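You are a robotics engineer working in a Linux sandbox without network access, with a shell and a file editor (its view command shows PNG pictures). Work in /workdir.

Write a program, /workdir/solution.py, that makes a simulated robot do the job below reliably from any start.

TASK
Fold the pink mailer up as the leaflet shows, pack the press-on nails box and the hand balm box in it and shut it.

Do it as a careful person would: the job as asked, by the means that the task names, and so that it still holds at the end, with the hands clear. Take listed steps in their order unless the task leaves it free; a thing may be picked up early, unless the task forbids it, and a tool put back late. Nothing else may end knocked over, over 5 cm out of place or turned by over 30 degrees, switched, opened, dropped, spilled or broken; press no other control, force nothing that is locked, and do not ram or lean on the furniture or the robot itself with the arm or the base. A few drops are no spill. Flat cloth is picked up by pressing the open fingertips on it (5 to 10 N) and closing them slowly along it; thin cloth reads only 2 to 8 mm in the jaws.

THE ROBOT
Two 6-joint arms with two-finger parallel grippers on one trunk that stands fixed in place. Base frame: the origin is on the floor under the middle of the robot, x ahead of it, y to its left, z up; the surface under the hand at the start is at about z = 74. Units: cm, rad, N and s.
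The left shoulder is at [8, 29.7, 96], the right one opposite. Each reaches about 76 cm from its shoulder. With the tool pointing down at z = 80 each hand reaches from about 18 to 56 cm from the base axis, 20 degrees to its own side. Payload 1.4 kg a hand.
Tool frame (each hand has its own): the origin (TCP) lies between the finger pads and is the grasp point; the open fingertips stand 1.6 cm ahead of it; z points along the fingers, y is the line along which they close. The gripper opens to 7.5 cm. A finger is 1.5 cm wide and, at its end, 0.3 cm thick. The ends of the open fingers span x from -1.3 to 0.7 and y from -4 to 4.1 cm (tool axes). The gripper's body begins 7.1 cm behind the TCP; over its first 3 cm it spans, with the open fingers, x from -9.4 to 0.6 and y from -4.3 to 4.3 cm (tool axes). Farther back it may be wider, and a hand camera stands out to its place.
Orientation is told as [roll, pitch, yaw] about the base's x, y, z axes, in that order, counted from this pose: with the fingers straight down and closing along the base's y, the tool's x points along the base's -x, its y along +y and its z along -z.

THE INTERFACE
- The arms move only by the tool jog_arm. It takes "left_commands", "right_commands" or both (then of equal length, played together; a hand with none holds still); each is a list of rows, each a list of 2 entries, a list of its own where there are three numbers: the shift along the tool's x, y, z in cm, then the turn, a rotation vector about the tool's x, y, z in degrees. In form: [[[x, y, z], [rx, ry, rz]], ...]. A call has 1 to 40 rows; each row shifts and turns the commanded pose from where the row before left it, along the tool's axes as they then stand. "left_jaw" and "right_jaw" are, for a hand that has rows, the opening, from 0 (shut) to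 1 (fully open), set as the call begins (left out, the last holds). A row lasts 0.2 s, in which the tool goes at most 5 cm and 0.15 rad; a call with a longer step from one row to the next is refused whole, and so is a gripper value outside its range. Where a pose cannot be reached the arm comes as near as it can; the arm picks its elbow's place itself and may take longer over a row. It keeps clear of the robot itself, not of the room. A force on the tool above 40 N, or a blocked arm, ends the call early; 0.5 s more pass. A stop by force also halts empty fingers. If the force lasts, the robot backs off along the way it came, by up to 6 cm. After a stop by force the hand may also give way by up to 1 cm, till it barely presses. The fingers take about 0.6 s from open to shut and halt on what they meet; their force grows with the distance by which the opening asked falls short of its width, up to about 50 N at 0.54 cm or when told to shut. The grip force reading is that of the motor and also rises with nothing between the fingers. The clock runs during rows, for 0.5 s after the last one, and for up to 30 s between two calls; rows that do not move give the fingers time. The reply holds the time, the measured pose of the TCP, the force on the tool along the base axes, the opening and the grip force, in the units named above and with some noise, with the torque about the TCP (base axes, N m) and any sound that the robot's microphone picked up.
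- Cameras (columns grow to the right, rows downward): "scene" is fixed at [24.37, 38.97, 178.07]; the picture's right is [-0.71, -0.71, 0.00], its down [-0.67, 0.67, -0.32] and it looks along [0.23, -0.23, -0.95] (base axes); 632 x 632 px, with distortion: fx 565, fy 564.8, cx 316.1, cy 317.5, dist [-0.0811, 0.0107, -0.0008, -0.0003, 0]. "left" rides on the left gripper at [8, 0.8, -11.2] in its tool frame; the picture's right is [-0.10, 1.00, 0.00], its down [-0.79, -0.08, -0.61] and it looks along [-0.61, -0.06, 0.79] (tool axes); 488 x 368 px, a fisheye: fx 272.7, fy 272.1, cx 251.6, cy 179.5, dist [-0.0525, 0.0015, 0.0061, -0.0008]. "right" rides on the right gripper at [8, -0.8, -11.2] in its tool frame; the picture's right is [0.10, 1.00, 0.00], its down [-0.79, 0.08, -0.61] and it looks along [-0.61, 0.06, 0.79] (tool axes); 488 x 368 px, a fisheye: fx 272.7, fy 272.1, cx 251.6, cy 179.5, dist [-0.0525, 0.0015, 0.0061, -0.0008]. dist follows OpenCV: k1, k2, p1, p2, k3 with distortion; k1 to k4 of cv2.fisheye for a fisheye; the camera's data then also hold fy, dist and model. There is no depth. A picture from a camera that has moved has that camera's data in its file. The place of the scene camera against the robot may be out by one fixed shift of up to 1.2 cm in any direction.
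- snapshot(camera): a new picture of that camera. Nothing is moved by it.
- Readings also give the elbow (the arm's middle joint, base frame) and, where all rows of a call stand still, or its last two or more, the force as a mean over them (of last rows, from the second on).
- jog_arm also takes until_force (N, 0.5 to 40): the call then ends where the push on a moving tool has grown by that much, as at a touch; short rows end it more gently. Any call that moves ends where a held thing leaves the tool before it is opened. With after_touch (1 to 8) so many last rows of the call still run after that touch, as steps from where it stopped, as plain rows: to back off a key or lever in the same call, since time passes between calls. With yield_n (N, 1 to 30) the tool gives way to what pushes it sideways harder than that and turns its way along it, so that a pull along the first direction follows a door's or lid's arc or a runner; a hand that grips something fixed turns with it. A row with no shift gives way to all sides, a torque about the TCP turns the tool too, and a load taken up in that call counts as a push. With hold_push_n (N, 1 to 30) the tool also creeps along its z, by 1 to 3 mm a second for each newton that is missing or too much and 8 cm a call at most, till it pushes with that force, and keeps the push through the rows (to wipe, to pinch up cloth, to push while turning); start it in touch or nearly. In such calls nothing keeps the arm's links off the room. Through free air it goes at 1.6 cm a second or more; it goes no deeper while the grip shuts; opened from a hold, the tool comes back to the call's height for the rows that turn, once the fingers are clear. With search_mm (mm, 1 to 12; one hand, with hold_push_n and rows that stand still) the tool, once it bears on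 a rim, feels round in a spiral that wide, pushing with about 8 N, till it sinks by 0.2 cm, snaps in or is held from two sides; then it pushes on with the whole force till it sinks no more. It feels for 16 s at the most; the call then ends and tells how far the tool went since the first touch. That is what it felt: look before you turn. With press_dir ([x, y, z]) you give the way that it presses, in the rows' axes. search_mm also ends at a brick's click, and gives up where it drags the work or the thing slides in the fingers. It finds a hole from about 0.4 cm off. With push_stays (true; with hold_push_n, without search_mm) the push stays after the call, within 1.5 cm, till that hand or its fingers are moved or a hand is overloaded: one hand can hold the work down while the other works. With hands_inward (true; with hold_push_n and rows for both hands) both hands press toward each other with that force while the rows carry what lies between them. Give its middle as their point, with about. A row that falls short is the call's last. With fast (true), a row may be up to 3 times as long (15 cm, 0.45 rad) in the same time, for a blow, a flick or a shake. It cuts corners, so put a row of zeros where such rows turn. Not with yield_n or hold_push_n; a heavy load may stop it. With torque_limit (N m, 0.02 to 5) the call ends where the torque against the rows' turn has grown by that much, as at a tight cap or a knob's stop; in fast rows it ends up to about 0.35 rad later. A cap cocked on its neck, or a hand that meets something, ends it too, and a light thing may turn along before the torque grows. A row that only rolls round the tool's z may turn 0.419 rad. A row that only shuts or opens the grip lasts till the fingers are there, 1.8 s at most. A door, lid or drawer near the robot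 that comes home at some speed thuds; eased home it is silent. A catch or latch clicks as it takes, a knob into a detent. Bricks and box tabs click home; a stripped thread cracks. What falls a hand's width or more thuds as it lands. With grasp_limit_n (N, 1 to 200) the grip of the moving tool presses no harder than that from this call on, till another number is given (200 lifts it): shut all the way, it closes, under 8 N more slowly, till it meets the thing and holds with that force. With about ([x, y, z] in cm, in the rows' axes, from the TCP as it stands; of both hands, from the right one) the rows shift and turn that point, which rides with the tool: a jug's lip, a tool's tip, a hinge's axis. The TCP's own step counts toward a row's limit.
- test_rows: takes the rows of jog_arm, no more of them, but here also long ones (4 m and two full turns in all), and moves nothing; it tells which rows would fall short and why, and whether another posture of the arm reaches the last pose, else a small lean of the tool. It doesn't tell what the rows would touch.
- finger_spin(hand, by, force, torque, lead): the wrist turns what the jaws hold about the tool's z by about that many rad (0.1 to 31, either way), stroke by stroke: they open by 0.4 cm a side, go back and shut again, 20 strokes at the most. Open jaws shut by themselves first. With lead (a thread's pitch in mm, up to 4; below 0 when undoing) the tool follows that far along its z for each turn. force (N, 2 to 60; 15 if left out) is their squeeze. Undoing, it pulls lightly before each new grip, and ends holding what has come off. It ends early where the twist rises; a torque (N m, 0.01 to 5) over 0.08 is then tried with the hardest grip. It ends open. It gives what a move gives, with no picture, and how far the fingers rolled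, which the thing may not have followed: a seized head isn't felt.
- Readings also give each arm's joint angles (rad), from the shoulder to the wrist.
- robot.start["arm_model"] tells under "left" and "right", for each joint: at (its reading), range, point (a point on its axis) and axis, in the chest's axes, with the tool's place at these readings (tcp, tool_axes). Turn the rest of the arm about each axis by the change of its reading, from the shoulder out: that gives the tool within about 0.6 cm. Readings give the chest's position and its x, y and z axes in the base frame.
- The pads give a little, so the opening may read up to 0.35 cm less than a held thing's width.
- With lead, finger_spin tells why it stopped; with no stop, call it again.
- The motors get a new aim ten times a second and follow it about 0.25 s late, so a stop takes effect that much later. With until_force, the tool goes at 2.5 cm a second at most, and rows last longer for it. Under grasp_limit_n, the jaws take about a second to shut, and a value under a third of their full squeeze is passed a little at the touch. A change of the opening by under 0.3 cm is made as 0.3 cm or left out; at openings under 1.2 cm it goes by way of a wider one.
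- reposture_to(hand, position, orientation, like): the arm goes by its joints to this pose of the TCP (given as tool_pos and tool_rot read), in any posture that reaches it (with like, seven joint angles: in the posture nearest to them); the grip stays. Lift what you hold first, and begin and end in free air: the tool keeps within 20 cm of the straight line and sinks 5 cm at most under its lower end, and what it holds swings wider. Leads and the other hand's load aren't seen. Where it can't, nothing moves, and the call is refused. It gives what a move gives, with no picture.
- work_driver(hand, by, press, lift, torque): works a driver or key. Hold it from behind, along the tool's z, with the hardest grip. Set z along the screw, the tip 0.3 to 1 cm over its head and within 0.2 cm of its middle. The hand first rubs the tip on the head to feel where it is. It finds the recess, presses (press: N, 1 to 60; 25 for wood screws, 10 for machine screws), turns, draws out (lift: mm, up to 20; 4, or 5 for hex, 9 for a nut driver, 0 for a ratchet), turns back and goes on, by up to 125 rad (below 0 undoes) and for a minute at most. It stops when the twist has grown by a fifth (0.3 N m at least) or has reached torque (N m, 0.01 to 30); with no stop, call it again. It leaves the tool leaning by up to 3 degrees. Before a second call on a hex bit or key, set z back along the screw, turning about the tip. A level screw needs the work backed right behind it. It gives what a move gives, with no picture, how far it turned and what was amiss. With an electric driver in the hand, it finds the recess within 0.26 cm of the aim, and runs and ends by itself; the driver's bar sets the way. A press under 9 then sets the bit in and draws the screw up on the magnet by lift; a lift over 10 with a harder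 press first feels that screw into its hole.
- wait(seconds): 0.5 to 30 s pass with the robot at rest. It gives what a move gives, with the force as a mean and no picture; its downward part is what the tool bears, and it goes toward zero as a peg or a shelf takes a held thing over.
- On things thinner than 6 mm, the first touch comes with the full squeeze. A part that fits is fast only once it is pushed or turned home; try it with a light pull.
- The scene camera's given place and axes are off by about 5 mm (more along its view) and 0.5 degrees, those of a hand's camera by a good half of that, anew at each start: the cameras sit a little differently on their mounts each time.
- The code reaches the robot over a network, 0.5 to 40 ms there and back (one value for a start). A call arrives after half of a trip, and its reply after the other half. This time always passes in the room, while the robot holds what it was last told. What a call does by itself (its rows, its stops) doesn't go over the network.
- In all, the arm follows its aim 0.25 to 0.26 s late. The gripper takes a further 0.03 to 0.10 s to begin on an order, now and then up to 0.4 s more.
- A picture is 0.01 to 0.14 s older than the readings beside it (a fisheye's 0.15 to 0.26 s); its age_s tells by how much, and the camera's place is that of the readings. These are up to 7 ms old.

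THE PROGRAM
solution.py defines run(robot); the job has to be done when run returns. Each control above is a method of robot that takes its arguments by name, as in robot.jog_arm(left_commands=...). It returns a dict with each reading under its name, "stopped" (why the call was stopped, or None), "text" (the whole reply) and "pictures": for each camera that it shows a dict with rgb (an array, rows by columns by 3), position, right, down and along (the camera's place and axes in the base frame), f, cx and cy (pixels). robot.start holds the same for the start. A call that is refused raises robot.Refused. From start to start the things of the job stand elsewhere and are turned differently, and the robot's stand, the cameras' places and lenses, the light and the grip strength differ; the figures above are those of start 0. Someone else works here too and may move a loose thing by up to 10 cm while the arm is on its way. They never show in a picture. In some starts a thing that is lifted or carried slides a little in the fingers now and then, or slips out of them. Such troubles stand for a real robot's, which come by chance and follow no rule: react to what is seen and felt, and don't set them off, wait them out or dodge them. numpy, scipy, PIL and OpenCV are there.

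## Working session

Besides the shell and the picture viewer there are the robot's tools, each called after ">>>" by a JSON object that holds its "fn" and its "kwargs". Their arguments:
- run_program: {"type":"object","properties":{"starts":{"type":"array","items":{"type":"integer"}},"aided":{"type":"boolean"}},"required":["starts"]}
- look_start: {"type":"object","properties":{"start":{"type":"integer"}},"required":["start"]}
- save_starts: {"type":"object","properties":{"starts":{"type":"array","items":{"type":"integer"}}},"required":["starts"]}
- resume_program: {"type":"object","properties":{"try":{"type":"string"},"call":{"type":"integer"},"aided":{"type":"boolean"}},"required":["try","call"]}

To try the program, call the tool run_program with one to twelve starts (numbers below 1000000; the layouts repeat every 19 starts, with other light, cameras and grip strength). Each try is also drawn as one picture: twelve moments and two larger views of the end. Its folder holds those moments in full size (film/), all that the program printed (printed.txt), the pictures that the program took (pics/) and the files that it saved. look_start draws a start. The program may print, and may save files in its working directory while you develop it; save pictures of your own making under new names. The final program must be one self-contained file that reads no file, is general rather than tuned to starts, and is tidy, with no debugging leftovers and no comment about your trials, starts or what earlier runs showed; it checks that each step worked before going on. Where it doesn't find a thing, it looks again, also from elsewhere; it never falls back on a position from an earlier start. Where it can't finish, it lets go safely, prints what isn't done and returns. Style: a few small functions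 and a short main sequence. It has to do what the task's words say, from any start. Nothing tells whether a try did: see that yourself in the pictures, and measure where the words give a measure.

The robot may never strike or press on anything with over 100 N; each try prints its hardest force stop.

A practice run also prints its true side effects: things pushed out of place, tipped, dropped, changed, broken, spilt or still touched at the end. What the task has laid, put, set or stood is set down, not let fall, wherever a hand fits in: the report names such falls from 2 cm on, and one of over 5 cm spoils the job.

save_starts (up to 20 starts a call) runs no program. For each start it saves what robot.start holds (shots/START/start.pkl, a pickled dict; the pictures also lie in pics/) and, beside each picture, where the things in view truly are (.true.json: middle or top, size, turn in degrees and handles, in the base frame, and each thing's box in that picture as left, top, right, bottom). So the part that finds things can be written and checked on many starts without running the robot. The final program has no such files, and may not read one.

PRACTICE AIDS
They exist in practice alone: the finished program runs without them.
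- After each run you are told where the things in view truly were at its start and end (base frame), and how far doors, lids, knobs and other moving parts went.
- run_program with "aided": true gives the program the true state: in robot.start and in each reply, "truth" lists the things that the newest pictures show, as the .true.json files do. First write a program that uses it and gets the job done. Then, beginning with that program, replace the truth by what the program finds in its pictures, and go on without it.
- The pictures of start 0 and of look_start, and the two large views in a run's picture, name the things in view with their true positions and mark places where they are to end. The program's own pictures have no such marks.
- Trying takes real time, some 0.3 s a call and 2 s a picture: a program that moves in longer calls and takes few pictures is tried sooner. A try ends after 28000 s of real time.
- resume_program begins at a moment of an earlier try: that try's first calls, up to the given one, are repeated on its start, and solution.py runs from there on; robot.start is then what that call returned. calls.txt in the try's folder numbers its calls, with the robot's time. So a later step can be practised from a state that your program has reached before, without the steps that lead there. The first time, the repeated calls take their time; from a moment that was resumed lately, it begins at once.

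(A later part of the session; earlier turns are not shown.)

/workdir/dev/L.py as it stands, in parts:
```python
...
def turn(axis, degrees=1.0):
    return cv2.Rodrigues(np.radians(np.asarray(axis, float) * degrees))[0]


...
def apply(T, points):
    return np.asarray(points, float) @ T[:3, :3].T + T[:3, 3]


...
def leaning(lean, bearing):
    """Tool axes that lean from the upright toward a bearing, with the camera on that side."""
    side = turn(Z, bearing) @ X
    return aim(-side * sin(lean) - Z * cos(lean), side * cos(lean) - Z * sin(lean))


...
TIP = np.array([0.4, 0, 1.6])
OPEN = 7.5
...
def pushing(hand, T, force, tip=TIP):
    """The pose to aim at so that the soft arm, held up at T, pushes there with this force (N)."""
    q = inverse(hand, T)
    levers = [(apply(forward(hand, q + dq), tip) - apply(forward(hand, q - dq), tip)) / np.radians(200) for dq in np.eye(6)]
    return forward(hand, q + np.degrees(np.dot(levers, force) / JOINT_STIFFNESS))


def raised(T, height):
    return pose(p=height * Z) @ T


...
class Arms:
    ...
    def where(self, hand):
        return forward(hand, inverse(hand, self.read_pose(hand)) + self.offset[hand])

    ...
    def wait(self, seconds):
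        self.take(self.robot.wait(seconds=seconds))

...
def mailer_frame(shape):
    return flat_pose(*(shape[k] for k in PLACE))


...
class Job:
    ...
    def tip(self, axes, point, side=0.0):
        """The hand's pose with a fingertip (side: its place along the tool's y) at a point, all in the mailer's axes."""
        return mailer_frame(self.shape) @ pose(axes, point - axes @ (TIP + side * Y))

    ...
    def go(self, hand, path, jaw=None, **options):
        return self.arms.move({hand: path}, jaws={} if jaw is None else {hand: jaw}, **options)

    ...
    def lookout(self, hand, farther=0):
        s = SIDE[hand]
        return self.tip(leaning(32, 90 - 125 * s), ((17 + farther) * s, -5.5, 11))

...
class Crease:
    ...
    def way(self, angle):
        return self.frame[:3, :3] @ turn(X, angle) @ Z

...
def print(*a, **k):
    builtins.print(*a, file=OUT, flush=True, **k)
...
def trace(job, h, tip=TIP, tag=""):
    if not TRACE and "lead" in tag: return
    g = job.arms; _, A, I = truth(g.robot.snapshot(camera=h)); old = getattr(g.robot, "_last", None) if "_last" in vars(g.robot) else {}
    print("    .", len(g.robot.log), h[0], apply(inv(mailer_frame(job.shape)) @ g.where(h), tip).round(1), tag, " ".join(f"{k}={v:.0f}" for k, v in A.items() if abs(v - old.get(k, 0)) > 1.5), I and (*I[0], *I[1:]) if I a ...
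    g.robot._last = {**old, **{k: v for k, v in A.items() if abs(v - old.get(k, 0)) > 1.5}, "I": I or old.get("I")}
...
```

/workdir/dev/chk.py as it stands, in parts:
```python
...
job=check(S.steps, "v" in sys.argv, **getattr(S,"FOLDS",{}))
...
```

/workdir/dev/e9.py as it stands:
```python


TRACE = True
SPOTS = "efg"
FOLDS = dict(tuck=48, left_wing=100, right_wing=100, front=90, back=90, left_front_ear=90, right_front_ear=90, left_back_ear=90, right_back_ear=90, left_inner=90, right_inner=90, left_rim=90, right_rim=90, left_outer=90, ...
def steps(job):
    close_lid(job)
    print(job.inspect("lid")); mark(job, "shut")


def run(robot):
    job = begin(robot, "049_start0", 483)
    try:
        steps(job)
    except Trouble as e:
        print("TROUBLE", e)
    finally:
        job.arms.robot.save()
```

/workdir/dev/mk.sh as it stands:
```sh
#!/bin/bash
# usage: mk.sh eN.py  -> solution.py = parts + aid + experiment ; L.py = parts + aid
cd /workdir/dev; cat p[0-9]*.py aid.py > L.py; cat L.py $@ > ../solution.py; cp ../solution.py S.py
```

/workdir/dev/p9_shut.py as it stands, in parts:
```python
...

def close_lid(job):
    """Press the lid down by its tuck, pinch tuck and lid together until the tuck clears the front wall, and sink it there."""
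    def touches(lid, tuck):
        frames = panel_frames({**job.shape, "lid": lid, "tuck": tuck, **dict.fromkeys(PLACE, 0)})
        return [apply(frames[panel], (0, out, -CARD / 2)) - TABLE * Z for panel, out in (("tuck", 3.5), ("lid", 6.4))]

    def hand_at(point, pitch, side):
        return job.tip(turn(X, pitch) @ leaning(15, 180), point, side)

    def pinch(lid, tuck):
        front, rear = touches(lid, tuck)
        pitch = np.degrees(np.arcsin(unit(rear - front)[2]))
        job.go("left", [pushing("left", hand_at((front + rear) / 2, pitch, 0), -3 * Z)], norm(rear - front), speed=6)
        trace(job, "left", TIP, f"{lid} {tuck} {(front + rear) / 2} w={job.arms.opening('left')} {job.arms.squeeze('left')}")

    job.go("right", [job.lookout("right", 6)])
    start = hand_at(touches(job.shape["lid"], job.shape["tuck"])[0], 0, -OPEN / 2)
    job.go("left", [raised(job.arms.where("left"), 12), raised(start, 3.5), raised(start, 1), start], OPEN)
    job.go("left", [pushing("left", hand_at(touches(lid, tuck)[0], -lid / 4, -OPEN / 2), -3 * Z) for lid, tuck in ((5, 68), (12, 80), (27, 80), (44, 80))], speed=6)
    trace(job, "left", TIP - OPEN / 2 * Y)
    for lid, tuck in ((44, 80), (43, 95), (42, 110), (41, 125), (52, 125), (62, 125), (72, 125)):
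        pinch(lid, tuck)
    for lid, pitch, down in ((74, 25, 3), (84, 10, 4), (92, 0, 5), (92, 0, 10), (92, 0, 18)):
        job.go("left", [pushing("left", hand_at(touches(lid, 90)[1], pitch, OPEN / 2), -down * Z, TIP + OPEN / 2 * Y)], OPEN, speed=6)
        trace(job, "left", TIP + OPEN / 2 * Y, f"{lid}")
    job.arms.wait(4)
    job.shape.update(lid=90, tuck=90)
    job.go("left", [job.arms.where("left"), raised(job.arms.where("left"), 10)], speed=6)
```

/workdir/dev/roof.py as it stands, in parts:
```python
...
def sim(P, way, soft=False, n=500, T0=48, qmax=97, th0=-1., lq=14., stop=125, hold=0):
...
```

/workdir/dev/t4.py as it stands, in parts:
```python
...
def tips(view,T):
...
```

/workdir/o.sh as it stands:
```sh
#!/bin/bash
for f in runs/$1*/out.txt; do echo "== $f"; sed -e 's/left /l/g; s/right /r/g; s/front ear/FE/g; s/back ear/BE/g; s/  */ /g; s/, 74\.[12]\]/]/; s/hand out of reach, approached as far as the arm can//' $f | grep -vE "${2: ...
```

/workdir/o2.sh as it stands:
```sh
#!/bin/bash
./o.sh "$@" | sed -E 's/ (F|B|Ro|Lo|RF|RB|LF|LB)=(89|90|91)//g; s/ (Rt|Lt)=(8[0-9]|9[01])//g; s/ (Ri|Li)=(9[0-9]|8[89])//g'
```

```bash
cd /workdir/dev && cat roof.py roof3.py; cat chk.py
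```

```text
"""planar quasi-static model of closing: tray slide s, lid th, tuck T; hand = two tips"""
import numpy as np
R=np.radians
def sim(P, way, soft=False, n=500, T0=48, qmax=97, th0=-1., lq=14., stop=125, hold=0):
    N=len(P['mu']); o=np.ones(N); s=0*o; th=R(th0)*o; T=R(T0)*o
    rest=[th.copy(), T-R(7)]; qm=[R(lq)*o, R(qmax)*o]; fh=[0*o,-P['ff']*P['Mt']]; ft=[0*o,0*o]; fs=0*o; last=[None,None]; out=[]
    tilt=0*o; big=0*o; hv=hz=fv=0*o; off=np.zeros(N,bool); entry=np.full(N,np.nan)
    way=np.array(way,float)
    for A,B in zip(way[:-1],way[1:]):
        for k in range(n+60):
            v,z,g,p,Fb,Fd=A+(B-A)*min(1,(k+1)/n)
            v=v+P['dv']+hv; z=z+P['dz']+hz; e=np.array([np.cos(R(p)),np.sin(R(p))])
            tips=[(v-g/2*e[0],z-g/2*e[1]),(v+g/2*e[0],z+g/2*e[1])]
            H0=(5.65+s,5.96); H1=(H0[0]-11*np.sin(th),H0[1]+11*np.cos(th)); Qs=0*o; Qth=0*o; QT=0*o; Fz=0*o; rho=[]
            for i,((pv,pz),H,a,L) in enumerate(zip(tips,(H1,H0),(th+T,th),(5.1,11))):
                d=(-np.sin(a),np.cos(a)); nn=(np.cos(a),np.sin(a))
                r=(pv-H[0])*d[0]+(pz-H[1])*d[1]; pen=.15+.3*np.maximum(nn[0],0)*(i==0)-((pv-H[0])*nn[0]+(pz-H[1])*nn[1]); rho.append(r)
                if i==0: big=np.maximum(big,r*(pen>0)*np.isnan(entry))
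                Fn=np.where((pen>0)&(r<L+.3)&(r>0),60*np.minimum(pen,.4),0)
                if last[i] is not None: ft[i]=np.clip(ft[i]+40*(r-last[i]),-P['mu']*Fn,P['mu']*Fn)
                last[i]=r; F=(-Fn*nn[0]+ft[i]*d[0],-Fn*nn[1]+ft[i]*d[1])
                Qs+=F[0]; Fz-=F[1]; Qth+=(pv-H0[0])*F[1]-(pz-H0[1])*F[0]
                if i==0: QT+=(pv-H1[0])*F[1]-(pz-H1[1])*F[0]
            M=[]; Mo=Qth-5.96*Qs-5.65*Fz; tilt=tilt+np.maximum(abs(Mo)-5.8*(Fz+P['W']),0)*np.isnan(entry)/n
            for i,(q,My) in enumerate(((th,P['Ml']),(T,P['Mt']))):
                qm[i]=np.maximum(qm[i],q); Y=.45*qm[i]+R(5.5); rest[i]=np.clip(rest[i],q-Y,q+Y); M.append(My*(1-P['ff'])*(q-rest[i])/Y+fh[i])
            ds=(Qs-fs)/400; dth=(Qth-M[0])/30000; dT=(QT-M[1]-300*np.maximum(T-R(stop),0))/5000
            s=s+ds; th=th+dth; T=T+dT; cap=P['mt']*(P['W']+hold+np.maximum(Fz,0)); fs=np.clip(fs+60*ds,-cap,cap)
            for i,(dq,My) in enumerate(((dth,P['Ml']),(dT,P['Mt']))): fh[i]=np.clip(fh[i]+300*dq,-P['ff']*My,P['ff']*My)
            if soft:
                hv=hv+(Fb-Qs-P['kv']*hv)/300; hz=hz+(Fz-Fd-4*hz)/300
            endv=H1[0]-5.1*np.sin(th+T)-s; endz=H1[1]+5.1*np.cos(th+T); entry=np.where(np.isnan(entry)&(endz<5.9),endv,entry)
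        out.append((np.degrees(th),np.degrees(T),s,rho[0],rho[1]))
    return np.array(out), (big,tilt), entry
RUNS={
50:[(5.2,18.1,7.5,0,6,66,0),(3.8,16.9,7.5,0,12,78,0),(1.9,15.8,7.5,0,21,78,0),(-.8,13.5,7.5,0,35,78,0),(-2.4,11.2,7.5,0,45,78,0),(-2.3,9.9,7.5,0,48,84,0),(-.8,9.8,5.25,0,52,104,.9),(-1.3,9,5.25,0,61,96,1)],
51:[(5.5,18,7.5,0,6,66,0),(4,16.9,7.5,0,12,78,0),(2.1,15.7,7.5,0,23,78,0),(-.3,13.6,7.5,0,35,78,0),(-1.7,11.6,7.5,0,45,78,0),(-2.1,10.1,7.5,0,51,81,0),(-2.1,9.5,6.42,0,55,84,.3),(-1.3,9.5,4.68,0,58,101,.9)],
52:[(5.25,17.9,7.5,0,7,68,0),(3.75,16.8,7.5,0,13,77,0),(2.05,15.4,7.5,0,23,83,0),(.15,13.4,7.5,0,36,83,0),(-.7,13.2,5.2,0,36,80,.8),(-1.26,12.45,4.72,6,42,80,1),(-.94,11.72,4.02,12,48,82,2.1)],
53:[(5.0,17.9,7.5,-1,6,66,0),(3.4,16.6,7.5,-3,12,77,0),(1,14.9,7.5,-7,25,78,0),(-1.72,11.28,7.5,-11,41,79,0),(-1.8,11.3,6.42,-12,43,82,0),(-2.1,11.3,5.74,-8,46,82,0),(-2.3,11.2,4.96,-4.5,49,80,0),(-1.9,11.1,4.16,-2,52,78,.9)]}
def cost(P,show=False):
    c=0
    for k,rows in RUNS.items():
        a=np.array(rows,float); way=np.c_[np.vstack([[a[0,0]+1.5,19.6,7.5,0],a[:,:4]]),np.zeros((len(a)+1,2))]
        o,_,_=sim(P,way,n=400); e=(o[:,:3]-a[:,4:,None])/np.array([2,3,.4])[:,None]; c=c+np.log1p(e**2).sum((0,1))
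        if show: print(k); print(np.c_[o[:,:,0],a[:,4:]].round(1))
    return c
if __name__=="__main__":
    np.set_printoptions(suppress=True,linewidth=150); rng=np.random.default_rng(0)
    keys=['mu','mt','W','Ml','ff','dv','dz']; mean=np.array([.4,.45,1.3,15,.17,0,0]); sd=np.array([.15,.12,.5,3,.05,.3,.25]); C=np.diag(sd**2); m0=mean.copy()
    for it in range(7):
        X=rng.multivariate_normal(mean,C,500); X[:,:5]=abs(X[:,:5]); P=dict(zip(keys,X.T),Mt=14*np.ones(500)); c=cost(P)+(((X-m0)/sd)**2).sum(1)/2; b=np.argsort(c)[:40]; mean=X[b].mean(0); C=np.cov(X[b].T)*1.3; print(c[b[0]].round(1),dict(zip(keys,mean.round(2).tolist())),np.sqrt(np.diag(C)).round(2))
    cost(dict(zip(keys,mean[:,None]),Mt=np.array([14.])),True)
from roof import *
import sys
np.set_printoptions(suppress=True,linewidth=150,precision=2)
qmax=float(sys.argv[1]); T0=.63*qmax-13+(qmax>100)*4; PM=float(sys.argv[2]); G=float(sys.argv[3])
rng=np.random.default_rng(1)
def draw(K):
    U=lambda a,b: a+(b-a)*(rng.permutation(K)+.5)/K
    return dict(mu=U(.38,.6),mt=U(.24,.45),W=U(.9,1.5),Ml=U(12,17.5),Mt=U(11.5,16.5),ff=U(.13,.2),dv=U(-.6,.4),dz=U(-.35,.35),kv=U(.9,1.8))
def run(X,P):
    K=len(P['mu']); Pk={k:np.tile(v,len(X)) for k,v in P.items()}
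    W=X.reshape(len(X),-1,4).copy(); W[:,:,2]=G; W[:,:,3]=[0,0,0,0,PM/2,PM]
    W=np.concatenate([np.broadcast_to([2.85+G/2,19.6,G,0],(len(X),1,4)),W],1); W=np.concatenate([W,np.broadcast_to([0,3.],(*W.shape[:2],2))],2); W[:,0,5]=0
    o,(big,tilt),entry=sim(Pk,np.repeat(W,K,0).transpose(1,2,0),soft=True,n=500,T0=T0,qmax=qmax,stop=120)
    return W,o,big.reshape(-1,K),tilt.reshape(-1,K),np.nan_to_num(entry,nan=-7).reshape(-1,K)
mean=np.array([(.6,15.6,5,0),(0,13,5,0),(.5,10.6,5,0),(1,9,5,0),(1,7.6,5,5),(.5,6.4,5,10)]).ravel(); sd=np.tile([.6,.35,.4,5],6)
for it in range(16):
    X=mean+sd*rng.standard_normal((90,len(mean))); W,o,big,tilt,entry=run(X,draw(24))
    c=(np.log1p(np.exp(4*(-4.9-entry)))/2+4*np.maximum(big-4.6,0)**2+tilt/4).mean(1)+(np.diff(W[:,1:,:4]/[2,2,1.5,15],axis=1)**2).sum((1,2))*.004
    b=np.argsort(c)[:16]; Xb=W[b,1:,:4].reshape(16,-1); sd=.75*sd+.25*np.sqrt(((Xb-mean)**2).mean(0)); mean=Xb.mean(0)
W,o,big,tilt,entry=run(mean[None],draw(500))
print(qmax,PM,'entry pct',np.percentile(entry,[0,2,10,50,90]),'rho max',np.percentile(big,[50,90,98,100]),'tilt',tilt.max(),'ok',((entry>-5.3)&(big<5.1)).mean())
print(np.c_[W[0,1:,:4],o.mean(2),o.std(2)[:,:3]].round(1))
from dry import *
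job=check(S.steps, "v" in sys.argv, **getattr(S,"FOLDS",{}))
n=[int(a) for a in sys.argv[1:] if a.isdigit()]
if n: draw([job.arms.robot.trace[k-1] for k in n])
```

```bash
cd /workdir && ./o2.sh 053; ./o2.sh 049 | tail -8; cat dev/ov.py | head -50
```

```text
== runs/053_start0/out.txt
 . 487 l [-0.1 -5.4 12. ] T=79 lid=41 Lw=100 Rw=100 (34.8, 15.3, 74.1, -91.0, 0)
 . 489 l [-0.1 -1.8 11.3] 44 80 [ 0. -1.83 11.35] w=6.42 1.0 T=82 lid=43 
 . 491 l [-0.1 -2.1 11.3] 43 95 [ 0. -1.46 11.12] w=5.74 0.6 lid=46 
 . 493 l [-0.1 -2.3 11.2] 42 110 [ 0. -1. 10.97] w=4.96 0.9 T=80 lid=49 
 . 495 l [-0.1 -1.9 11.1] 41 125 [ 0. -0.5 10.9] w=4.16 0.5 T=78 lid=52 (35.7, 15.3, 74.1, -91.0, 0)
 . 497 l [-0.1 -2.7 9.5] 52 125 [ 0. -1.33 9.63] w=4.16 0.2 T=74 lid=63 
 . 499 l [-0.2 -3.3 8. ] 62 125 [ 0. -1.86 8.36] w=4.16 0.2 T=70 lid=73 (35.8, 15.3, 74.1, -91.0, 0)
 . 501 l [-0.3 -3.5 6.5] 72 125 [ 0. -2.16 7.02] w=4.16 0.1 T=68 lid=81 (36.0, 15.4, 74.1, -91.0, 0)
 . 503 l [-0.2 -0.7 8.1] 74 T=59 lid=74 (36.0, 15.3, 74.1, -91.0, 0)
 . 505 l [0.1 1.1 8.6] 84 T=53 (37.1, 14.9, 74.6, -90.0, 5)
 . 507 l [0.1 2.9 8.7] 92 lid=87 (37.5, 14.9, 76.1, -90.0, 21)
 . 509 l [0.1 2.7 8.5] 92 (37.5, 14.9, 76.1, -90.0, 20)
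 . 511 l [0. 2.3 8. ] 92 (37.5, 14.9, 76.0, -90.0, 20)
0.7511111111111111
@@ 518 t=576.4 shut | est 37.8 14.7 -90.7 T=90 | true ([38.5, 15.0], -91.0, 0) lid=54 Lw=100 Rw=100 T=54
 . 507 l [-0.1 0.4 9.7] lead=[-4.3 1.3 -1.5] miss=[-1.6 0.5 -1.4] T=113 (27.2, 15.2, 75.1, -91.0, 10)
 . 509 l [-0.1 -0.3 9.8] lead=[-5. 1.6 -1.5] miss=[-0.9 0.4 -1.5] T=112 (27.1, 15.3, 75.0, -91.0, 8)
 . 511 l [0. 0.3 9.8] lead=[-5. 1.9 -1.5] miss=[-2. 0.6 -2.3] T=116 (27.1, 15.3, 75.1, -91.0, 9)
 . 513 l [-0.2 0.3 9.8] lead=[-5. 2.3 -1.5] miss=[-2. 0.3 -2.3] (27.1, 15.3, 75.2, -91.0, 9)
 . 515 l [ 0. -2.5 9.7] forward T=104 (27.1, 15.3, 74.6, -91.0, 4)
 . 521 l [-0.3 -0.7 8.6] home T=115 (27.1, 15.2, 75.1, -91.0, 10)
0.5154639175257731
@@ 526 t=583.4 shut | est 26.8 15.9 -89.2 T=90 | true ([26.9, 16.1], -91.0, 0) lid=1 Lw=100 Rw=99 T=68
"""ov.py RUN cols scale idx... : logged pictures with the estimated model (blue) and hand tips (green)"""
from dv import *
L=load(sys.argv[1]); cols=int(sys.argv[2]); k=float(sys.argv[3]); ims=[]
def logged_view(e):
    c=list(e['r']['pictures'])[0]; v=View(e['r']['pictures'][c]); J,E=e['extra']
    if c=='scene': v.frame=nudged(v.frame,E['scene_error'])
    else: v.frame=forward(c,inverse(c,v.frame@inv(E['mount'][c]))+e['arms']['offset'][c])@pose(p=E['shift'][c])@E['mount'][c]
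    return c,v
for a in sys.argv[4:]:
    i=int(a.rstrip('n'))-1; i=next(j for j in range(i,len(L)) if L[j]['name']=='snapshot'); e=L[i]; c,v=logged_view(e)
    nxt=[x for x in L[i:] if x['name']!='snapshot']
    sh=(nxt[0] if nxt else e)['extra'][0]['shape']
    im=overlay(v,[] if a.endswith('n') else mailer_faces(sh,v.frame[:3,3]),k=2 if c=='scene' else 1)
    if c=='scene':
        x,y=(v.pixels(apply(mailer_frame(sh),(0,4,2)))*2).astype(int); x=np.clip(x,244,im.shape[1]-244); y=np.clip(y,184,im.shape[0]-184); im=im[y-184:y+184,x-244:x+244].copy()
    cv2.putText(im,f"{i+1} {c}",(5,18),0,.6,(0,255,255),2); ims.append(cv2.resize(im,(int(488*k),int(368*k)),interpolation=cv2.INTER_AREA))
grid(ims,cols)
```

```bash
cd /workdir/dev && python3 - <<'EOF'
s=open('p9_shut.py').read()
i=s.index('def close_lid')
s=s[:i]+'''def close_lid(job):
    """Lower a forked hand over tuck and lid, so that the tuck bends under and sinks behind the front wall; press the lid home."""
    def fork(v, z, pitch, side=0.0, press=3):
        return pushing("left", job.tip(turn(X, pitch) @ leaning(15, 180), (0, v, z), side), -press * Z, TIP + side * Y)

    gap = 4.4
    job.go("right", [job.lookout("right", 6)])
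    job.go("left", [raised(job.arms.where("left"), 12), fork(5.05, 23, 0, press=0), fork(5.05, 20.5, 0, press=0)], gap)
    for station in ((1.3, 14.2, 0), (1.7, 12.2, 0), (1.8, 10.5, 0), (1.8, 8.6, 0), (1.3, 6.9, 10), (0.9, 5.7, 20)):
        job.go("left", [fork(5.05, 19.6, 0, press=0)] * (station[1] > 14) + [fork(*station)], speed=6)
        trace(job, "left", TIP, f"{station}")
    _, v, z = apply(inv(mailer_frame(job.shape)) @ job.arms.where("left"), TIP + gap / 2 * Y)
    job.go("left", [fork(v, z, 15, OPEN / 2)], OPEN, speed=6)
    trace(job, "left", TIP + OPEN / 2 * Y, f"open {v} {z}")
    for z, pitch, press in ((z, 0, 3), (6, 0, 4), (6, 0, 9), (6, 0, 15)):
        job.go("left", [fork(v - 0.3, z, pitch, OPEN / 2, press)], speed=6)
        trace(job, "left", TIP + OPEN / 2 * Y, f"{press}")
    job.arms.wait(4)
    job.shape.update(lid=90, tuck=90)
    job.go("left", [job.arms.where("left"), raised(job.arms.where("left"), 10)], speed=6)
'''
open('p9_shut.py','w').write(s)
EOF
./mk.sh e9.py && python3 chk.py
```

```text
#21 steps:1>close_lid:9(1) L>lid:fing=5.4g1 L>tuck:fing=2.5g1 L>tuck:body=2.5g1 L>tuck:motor=0.9g0
#33 steps:1>close_lid:12(1) L>front:fing=-0.1g1
#35 steps:1>close_lid:15(1) L>right wing:fing=0.9g0 L>tuck:fing=0.8f1 L>tuck:body=2.1g1 L>lid:fing=4.2g0 L>tuck:motor=0.3g1
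time 26
```

>>> {"fn": "resume_program", "kwargs": {"try": "049_start0", "call": 483, "aided": true}}

```text
start 0: the program ran to its end; ended at 574 s after 31 calls; force stops 0; side effects: none; picture: runs/054_start0/film.png
truly, at the start (base frame, cm): pink mailer middle [34.7, 26.0, 74.1], turned -59.0 degrees; press-on nails box middle [57.0, -14.2, 75.6], turned 16.0 degrees; pink mailer inside top [35.0, 26.2, 74.3], turned -59.0 degrees; hand balm box middle [54.5, -5.2, 75.6], turned 16.0 degrees; guest towel middle [28.6, -39.0, 76.1], its own corners [[24.2, -34.2, 74.3], [30.2, -40.5, 74.6], [36.5, -49.0, 74.6], [33.8, -28.4, 74.5]], 35% lying open; pink mailer front wall middle [27.3, 21.7, 74.1], turned to 0.0 degrees (shut 90.0, open 0.0); pink mailer back wall middle [42.1, 30.4, 74.1], turned to -0.0 degrees (shut 90.0, open 0.0); pink mailer right outer wall middle [40.9, 15.5, 74.1], turned to -0.0 degrees (shut 90.0, open 0.0); pink mailer right front ear middle [33.3, 11.8, 74.1], turned to -0.0 degrees (shut 90.0, open 0.0); pink mailer right back ear middle [47.8, 20.4, 74.1], turned to 0.0 degrees (shut 90.0, open 0.0); pink mailer left outer wall middle [28.4, 36.6, 74.1], turned to -0.0 degrees (shut 90.0, open 0.0); pink mailer right wall top middle [42.6, 12.7, 74.1], turned to 0.0 degrees (shut 90.0, open 0.0); pink mailer left front ear middle [21.6, 31.6, 74.1], turned to -0.0 degrees (shut 90.0, open 0.0); pink mailer left back ear middle [36.1, 40.2, 74.1], turned to 0.0 degrees (shut 90.0, open 0.0); pink mailer left wall top middle [26.8, 39.3, 74.1], turned to 0.0 degrees (shut 90.0, open 0.0); pink mailer right inner wall middle [44.2, 10.0, 74.1], turned to 0.0 degrees (shut 90.0, open 0.0)
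truly, at the end (base frame, cm): pink mailer middle [40.1, 15.1, 79.8], turned -91.0 degrees; pink mailer inside top [40.2, 15.1, 79.4], turned -91.0 degrees; pink mailer right outer wall middle [42.8, 5.7, 79.8], turned to 89.6 degrees (shut 90.0, open 0.0); pink mailer left outer wall middle [43.2, 24.4, 79.8], turned to 89.6 degrees (shut 90.0, open 0.0); pink mailer right inner wall middle [42.9, 6.4, 79.8], turned to 97.5 degrees (shut 90.0, open 0.0); pink mailer left inner wall middle [43.3, 23.7, 79.8], turned to 97.1 degrees (shut 90.0, open 0.0); pink mailer front wall middle [42.9, 15.0, 85.4], turned to 90.7 degrees (shut 90.0, open 0.0); pink mailer right lid wing middle [49.7, 7.0, 78.6], turned to 99.6 degrees (shut 90.0, open 0.0); pink mailer left lid wing middle [50.1, 22.7, 78.6], turned to 99.8 degrees (shut 90.0, open 0.0); pink mailer lid middle [50.8, 14.9, 76.7], turned to 28.0 degrees (shut 90.0, open 0.0); order board middle [55.8, -9.8, 74.4], turned 16.0 degrees; pink mailer tuck flap middle [55.3, 14.7, 81.8], turned to 68.7 degrees (shut 90.0, open 0.0); guest towel middle [28.6, -39.0, 76.1], its own corners [[24.2, -34.2, 74.3], [30.2, -40.5, 74.6], [36.5, -49.0, 74.6], [33.8, -28.4, 74.5]], 35% lying open; staff t-shirt middle [35.6, 73.8, 79.0], its own corners (two of the hem, then the upper outer ends) [[39.9, 83.8, 74.6], [38.1, 80.5, 74.5], [31.6, 83.5, 77.5], [33.1, 83.5, 74.8]], the middle of its top edge [33.4, 68.0, 82.2], 12% lying open; wash tub middle [35.0, 73.5, 78.0], turned 0.0 degrees
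truly, parts that move: pink mailer front wall turns from 90 (shut) to 0 (open) degrees: 0 at the start, 0 to 91.3 on the way, 90.7 at the end; pink mailer back wall turns from 90 (shut) to 0 (open) degrees: -0 at the start, -0 to 89.4 on the way, 89.3 at the end; pink mailer right outer wall turns from 90 (shut) to 0 (open) degrees: -0 at the start, -0 to 89.6 on the way, 89.6 at the end; pink mailer right front ear turns from 90 (shut) to 0 (open) degrees: -0 at the start, -0 to 89.5 on the way, 89.5 at the end; pink mailer right back ear turns from 90 (shut) to 0 (open) degrees: 0 at the start, 0 to 0 on the way, 0 at the end; pink mailer left outer wall turns from 90 (shut) to 0 (open) degrees: -0 at the start, -0 to 89.6 on the way, 89.6 at the end; pink mailer right wall top turns from 90 (shut) to 0 (open) degrees: 0 at the start, 0 to 81.7 on the way, 81.7 at the end; pink mailer left front ear turns from 90 (shut) to 0 (open) degrees: -0 at the start, -0 to 89.5 on the way, 89.5 at the end
```

```bash
cd /workdir && ./o2.sh 054
```

```text
== runs/054_start0/out.txt
 . 487 l [ 0.1 2.8 16.7] (1.3, 14.2, 0) T=94 lid=4 Lw=100 Rw=100 (34.8, 15.3, 74.3, -91.0, 1)
 . 489 l [ 0.2 6.8 15.7] (1.7, 12.2, 0) T=116 (35.1, 15.3, 75.8, -91.0, 17)
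 . 491 l [ 0.4 6.9 13. ] (1.8, 10.5, 0) lid=44 (37.3, 15.2, 78.7, -91.0, 55)
 . 493 l [ 0.4 7.2 12.1] (1.8, 8.6, 0) lid=47 (37.5, 15.2, 78.9, -91.0, 58)
 . 495 l [ 0.6 7.4 11.8] (1.3, 6.9, 10) lid=45 (37.4, 15.2, 78.8, -91.0, 56)
 . 497 l [ 0.8 7.1 11.8] (0.9, 5.7, 20) lid=41 B=87 (37.0, 15.2, 78.5, -91.0, 52)
 . 499 l [ 0.3 9.9 14. ] open 8.892255508763812 13.032302405152576 lid=27 (36.5, 15.2, 78.2, -91.0, 46)
 . 501 l [ 0.3 9.5 13.7] 3 lid=34 (36.8, 15.2, 78.4, -91.0, 50)
 . 503 l [ 0.4 9.7 10.8] 4 lid=54 (38.6, 15.1, 79.4, -91.0, 71)
 . 505 l [ 0.4 9.4 10.6] 9 lid=57 (38.5, 15.1, 79.4, -91.0, 70)
 . 507 l [ 0.4 9.1 10.4] 15 lid=58 (38.4, 15.1, 79.4, -91.0, 69)
0.4930139720558882
@@ 514 t=573.5 shut | est 45.1 14.8 -91.4 lid=9 T=90 | true ([40.1, 15.1, 79.8], -91.0, 89) lid=28 Lw=100 Rw=100 T=69
```

```bash
cd /workdir/dev && python3 ov.py 054_start0 3 0.9 487n 489n 491n
```

```text
(no output)
```

View /workdir/v/a.png

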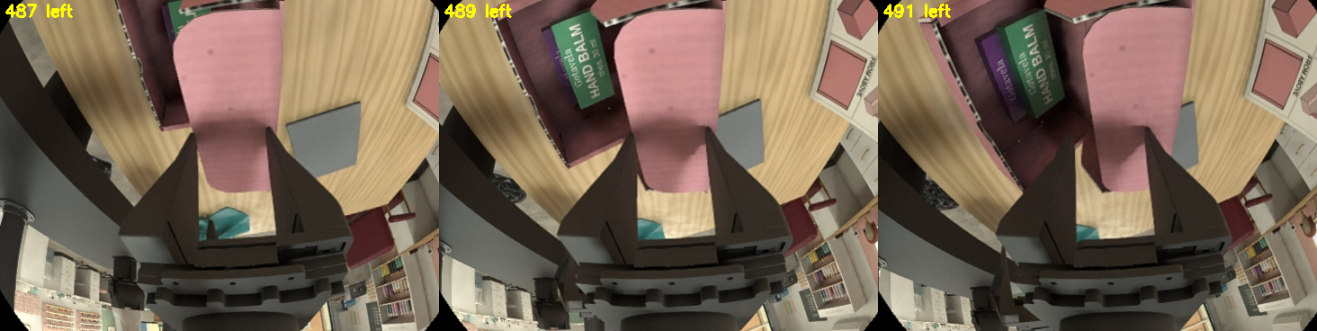

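```bash
cd /workdir/dev
python3 - <<'EOF'
s=open('roof.py').read()
s=s.replace("tilt=0*o; big=0*o;","clr=np.full(N,np.nan); tilt=0*o; big=0*o;")
s=s.replace("            M=[]; Mo=","            clr=np.where(np.isnan(clr)&(tips[1][1]<H1[1]+.15),tips[1][0]-H1[0]-.15,clr); P['clr']=clr\n            M=[]; Mo=")
s=s.replace("for A,B in zip(way[:-1],way[1:]):","n0=n\n    for j,(A,B) in enumerate(zip(way[:-1],way[1:])):\n        n=n0[j] if np.ndim(n0) else n0")
open('roof.py','w').write(s)
EOF
cat > roof4.py <<'EOF'
from roof import *
import sys
np.set_printoptions(suppress=True,linewidth=150,precision=2)
qmax=float(sys.argv[1]); T0=.63*qmax-13+(qmax>100)*4; PM=20; G=np.array(eval(sys.argv[2]),float)
rng=np.random.default_rng(1)
def draw(K):
    U=lambda a,b: a+(b-a)*(rng.permutation(K)+.5)/K
    return dict(mu=U(.38,.6),mt=U(.24,.45),W=U(.9,1.5),Ml=U(12,17.5),Mt=U(11.5,16.5),ff=U(.13,.2),dv=U(-.5,.5),dz=U(-.35,.35),kv=U(.9,1.8))
def run(X,P):
    K=len(P['mu']); Pk={k:np.tile(v,len(X)) for k,v in P.items()}
    W=np.zeros((len(X),7,6)); W[:,:,:2]=X.reshape(len(X),-1,2); W[:,0,1]=19.3; W[:,:,2]=G; W[:,:,3]=[0,0,0,0,0,PM/2,PM]; W[:,1:,5]=3
    rows=[W[:,0]+[0,1.5,0,0,0,0],W[:,0]]; n=[150]
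    for k in range(1,7):
        if G[k]!=G[k-1]:
            a=W[:,k-1].copy(); a[:,2]=G[k]; rows.append(a); n.append(100)
        rows.append(W[:,k]); n.append(450)
    o,(big,tilt),entry=sim(Pk,np.repeat(np.stack(rows,1),K,0).transpose(1,2,0),soft=True,n=n,T0=T0,qmax=qmax,stop=120)
    return np.stack(rows,1),o,big.reshape(-1,K),tilt.reshape(-1,K),np.nan_to_num(entry,nan=-7).reshape(-1,K),np.nan_to_num(Pk['clr']).reshape(-1,K)
mean=np.array([(3.2+G[0]/2,19.3),(-.9+G[1]/2,14.2),(1.7,12.2),(1.8,10.5),(1.8,8.6),(1.3,6.9),(.9,5.7)]).ravel(); sd=np.tile([.4,.35],7)
for it in range(14):
    X=mean+sd*rng.standard_normal((80,len(mean))); W,o,big,tilt,entry,clr=run(X,draw(24))
    c=(np.log1p(np.exp(4*(-4.8-entry)))/2+4*np.maximum(big-4.6,0)**2+tilt/4+4*np.maximum(1-clr,0)**2).mean(1)+(np.diff(X.reshape(len(X),-1,2)[:,1:]/2,axis=1)**2).sum((1,2))*.004
    b=np.argsort(c)[:16]; Xb=X[b]; sd=.75*sd+.25*np.sqrt(((Xb-mean)**2).mean(0)); mean=Xb.mean(0)
W,o,big,tilt,entry,clr=run(mean[None],draw(500))
print(qmax,G,'entry pct',np.percentile(entry,[0,2,10,50,90]),'rho max',np.percentile(big,[50,90,98,100]),'tilt',tilt.max(),'clr',clr.min(),'ok',((entry>-5.3)&(big<5.1)).mean())
print(np.c_[W[0,1:,:4],o.mean(2),o.std(2)[:,:3]].round(1))
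EOF
(timeout 500 python3 roof4.py 97 "[6,6,4.4,4.4,4.4,4.4,4.4]" > r1.txt &  timeout 500 python3 roof4.py 97 "[6,6,4.5,3.8,3.8,3.8,3.8]" > r2.txt; wait); cat r1.txt r2.txt
```

```text
97.0 [6.  6.  4.4 4.4 4.4 4.4 4.4] entry pct [-5.   -3.9  -3.84 -3.72 -3.58] rho max [4.46 4.63 4.68 4.74] tilt 0.10821802698013094 clr 1.9660881080312724 ok 1.0
[[  6.2  19.3   6.    0.   -0.1  49.   -0.    3.4  13.5   0.5   0.6   0. ]
 [  2.1  13.4   6.    0.   20.8 103.    0.    3.3   8.2   1.6   2.9   0. ]
 [  2.1  13.4   4.4   0.   21.7 109.5   0.1   3.4   8.3   2.1   3.6   0.1]
 [  1.9  11.2   4.4   0.   28.6 121.1   0.2   4.3   6.7   3.2   2.    0.2]
 [  2.    9.8   4.4   0.   34.6 122.8   0.2   4.3   6.2   3.1   1.2   0.3]
 [  1.7   8.1   4.4   0.   43.5 123.1   0.2   3.9   5.9   4.1   1.5   0.3]
 [  1.5   6.8   4.4  10.   57.7 122.3   0.3   3.5   5.9   4.9   1.6   0.4]
 [  1.4   5.6   4.4  20.   73.8 120.8   0.8   3.    6.    4.2   1.6   0.6]]
97.0 [6.  6.  4.5 3.8 3.8 3.8 3.8] entry pct [-4.65 -3.93 -3.64 -3.51 -3.43] rho max [4.34 4.62 4.69 4.79] tilt 0.010525780765421334 clr 1.956739245909794 ok 1.0
[[  6.4  19.3   6.    0.   -0.4  48.7  -0.    3.3  13.5   0.5   0.5   0. ]
 [  1.4  13.3   6.    0.   22.9 100.6   0.    3.5   8.1   1.6   2.7   0. ]
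 [  1.4  13.3   4.5   0.   24.1 105.8   0.1   3.6   8.3   2.1   3.5   0.1]
 [  1.6  10.6   4.5   0.   33.4 120.9   0.2   4.2   6.4   3.5   2.5   0.2]
 [  1.6  10.6   3.8   0.   33.2 126.5   0.2   4.1   6.5   3.5   1.7   0.3]
 [  1.7   9.7   3.8   0.   35.2 126.5   0.2   4.    6.4   3.8   1.7   0.3]
 [  1.6   8.2   3.8   0.   43.9 125.4   0.3   3.5   6.3   4.8   1.8   0.3]
 [  1.5   6.9   3.8  10.   58.9 124.2   0.4   3.2   6.4   4.9   1.9   0.5]
 [  1.5   5.9   3.8  20.   72.4 123.1   0.9   2.9   6.4   3.6   1.8   0.7]]
```

```bash
cd /workdir/dev && python3 - <<'EOF'
s=open('p9_shut.py').read()
a=s.index('    job.go("left", [raised(job.arms.where("left"), 12)'); b=s.index('    _, v, z = apply')
s=s[:a]+'''    job.go("left", [raised(job.arms.where("left"), 12), fork(6.3, 23, 0, press=0), fork(6.3, 20.5, 0, press=0)], 6)
    job.go("left", [fork(6.3, 19.3, 0, press=0), fork(1.8, 13.4, 0)], speed=6)
    trace(job, "left", TIP)
    for station in ((1.9, 11.2, 0), (2, 9.8, 0), (1.7, 8.1, 0), (1.4, 6.8, 10), (1.1, 5.6, 20)):
        job.go("left", [fork(*station)], gap, speed=6)
        trace(job, "left", TIP, f"{station}")
'''+s[b:]
open('p9_shut.py','w').write(s)
EOF
./mk.sh e9.py && python3 chk.py
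```

```text
#23 steps:1>close_lid:11(1) L>lid:fing=5.4g1 L>tuck:fing=2.3g0 L>tuck:body=2.5g1 L>tuck:motor=1.1g0 L>right wing:fing=-0.2g1
#33 steps:1>close_lid:14(1) L>right wing:fing=-0.1g1 L>front:fing=-0.1g1
#35 steps:1>close_lid:17(1) L>right wing:fing=0.9g0 L>tuck:fing=0.7f1 L>tuck:body=2.4g1 L>lid:fing=4.6g0 L>tuck:motor=0.7g1
time 26
```

>>> {"fn": "resume_program", "kwargs": {"try": "049_start0", "call": 483, "aided": true}}

```text
start 0: the program ran to its end; ended at 573 s after 31 calls; force stops 0; side effects: none; picture: runs/055_start0/film.png
truly, at the start (base frame, cm): pink mailer middle [34.7, 26.0, 74.1], turned -59.0 degrees; press-on nails box middle [57.0, -14.2, 75.6], turned 16.0 degrees; pink mailer inside top [35.0, 26.2, 74.3], turned -59.0 degrees; hand balm box middle [54.5, -5.2, 75.6], turned 16.0 degrees; guest towel middle [28.6, -39.0, 76.1], its own corners [[24.2, -34.2, 74.3], [30.2, -40.5, 74.6], [36.5, -49.0, 74.6], [33.8, -28.4, 74.5]], 35% lying open; pink mailer front wall middle [27.3, 21.7, 74.1], turned to 0.0 degrees (shut 90.0, open 0.0); pink mailer back wall middle [42.1, 30.4, 74.1], turned to -0.0 degrees (shut 90.0, open 0.0); pink mailer right outer wall middle [40.9, 15.5, 74.1], turned to -0.0 degrees (shut 90.0, open 0.0); pink mailer right front ear middle [33.3, 11.8, 74.1], turned to -0.0 degrees (shut 90.0, open 0.0); pink mailer right back ear middle [47.8, 20.4, 74.1], turned to 0.0 degrees (shut 90.0, open 0.0); pink mailer left outer wall middle [28.4, 36.6, 74.1], turned to -0.0 degrees (shut 90.0, open 0.0); pink mailer right wall top middle [42.6, 12.7, 74.1], turned to 0.0 degrees (shut 90.0, open 0.0); pink mailer left front ear middle [21.6, 31.6, 74.1], turned to -0.0 degrees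 (shut 90.0, open 0.0); pink mailer left back ear middle [36.1, 40.2, 74.1], turned to 0.0 degrees (shut 90.0, open 0.0); pink mailer left wall top middle [26.8, 39.3, 74.1], turned to 0.0 degrees (shut 90.0, open 0.0); pink mailer right inner wall middle [44.2, 10.0, 74.1], turned to 0.0 degrees (shut 90.0, open 0.0)
truly, at the end (base frame, cm): pink mailer middle [38.9, 15.2, 74.1], turned -91.0 degrees; pink mailer right wall top middle [38.7, 6.2, 80.0], turned to 81.8 degrees (shut 90.0, open 0.0); pink mailer left wall top middle [39.0, 24.2, 80.0], turned to 82.1 degrees (shut 90.0, open 0.0); pink mailer right outer wall middle [38.7, 5.9, 77.1], turned to 89.6 degrees (shut 90.0, open 0.0); pink mailer left outer wall middle [39.0, 24.6, 77.1], turned to 89.6 degrees (shut 90.0, open 0.0); pink mailer right inner wall middle [38.7, 6.6, 77.2], turned to 97.4 degrees (shut 90.0, open 0.0); pink mailer left inner wall middle [39.0, 23.8, 77.2], turned to 97.2 degrees (shut 90.0, open 0.0); pink mailer left lid wing middle [39.1, 23.0, 77.6], turned to 99.9 degrees (shut 90.0, open 0.0); pink mailer front wall middle [33.2, 15.3, 77.0], turned to 89.5 degrees (shut 90.0, open 0.0); pink mailer tuck flap middle [33.5, 15.3, 76.9], turned to 88.0 degrees (shut 90.0, open 0.0); pink mailer lid middle [38.9, 15.2, 79.7], turned to 91.5 degrees (shut 90.0, open 0.0); pink mailer back wall middle [44.5, 15.1, 77.1], turned to 90.9 degrees (shut 90.0, open 0.0); order board middle [55.8, -9.8, 74.4], turned 16.0 degrees; guest towel middle [28.6, -39.0, 76.1], its own corners [[24.2, -34.2, 74.3], [30.2, -40.5, 74.6], [36.5, -49.0, 74.6], [33.8, -28.4, 74.5]], 35% lying open; staff t-shirt middle [35.6, 73.8, 79.0], its own corners (two of the hem, then the upper outer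 ends) [[39.9, 83.8, 74.6], [38.1, 80.5, 74.5], [31.6, 83.5, 77.5], [33.1, 83.5, 74.8]], the middle of its top edge [33.4, 68.0, 82.2], 12% lying open; wash tub middle [35.0, 73.5, 78.0], turned 0.0 degrees
truly, parts that move: pink mailer front wall turns from 90 (shut) to 0 (open) degrees: 0 at the start, 0 to 91.3 on the way, 89.5 at the end; pink mailer back wall turns from 90 (shut) to 0 (open) degrees: -0 at the start, -0 to 91.3 on the way, 90.9 at the end; pink mailer right outer wall turns from 90 (shut) to 0 (open) degrees: -0 at the start, -0 to 89.6 on the way, 89.6 at the end; pink mailer right front ear turns from 90 (shut) to 0 (open) degrees: -0 at the start, -0 to -0 on the way, -0 at the end; pink mailer right back ear turns from 90 (shut) to 0 (open) degrees: 0 at the start, 0 to 0 on the way, 0 at the end; pink mailer left outer wall turns from 90 (shut) to 0 (open) degrees: -0 at the start, -0 to 89.6 on the way, 89.6 at the end; pink mailer right wall top turns from 90 (shut) to 0 (open) degrees: 0 at the start, 0 to 81.8 on the way, 81.8 at the end; pink mailer left front ear turns from 90 (shut) to 0 (open) degrees: -0 at the start, -0 to 89.5 on the way, 89.5 at the end
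```

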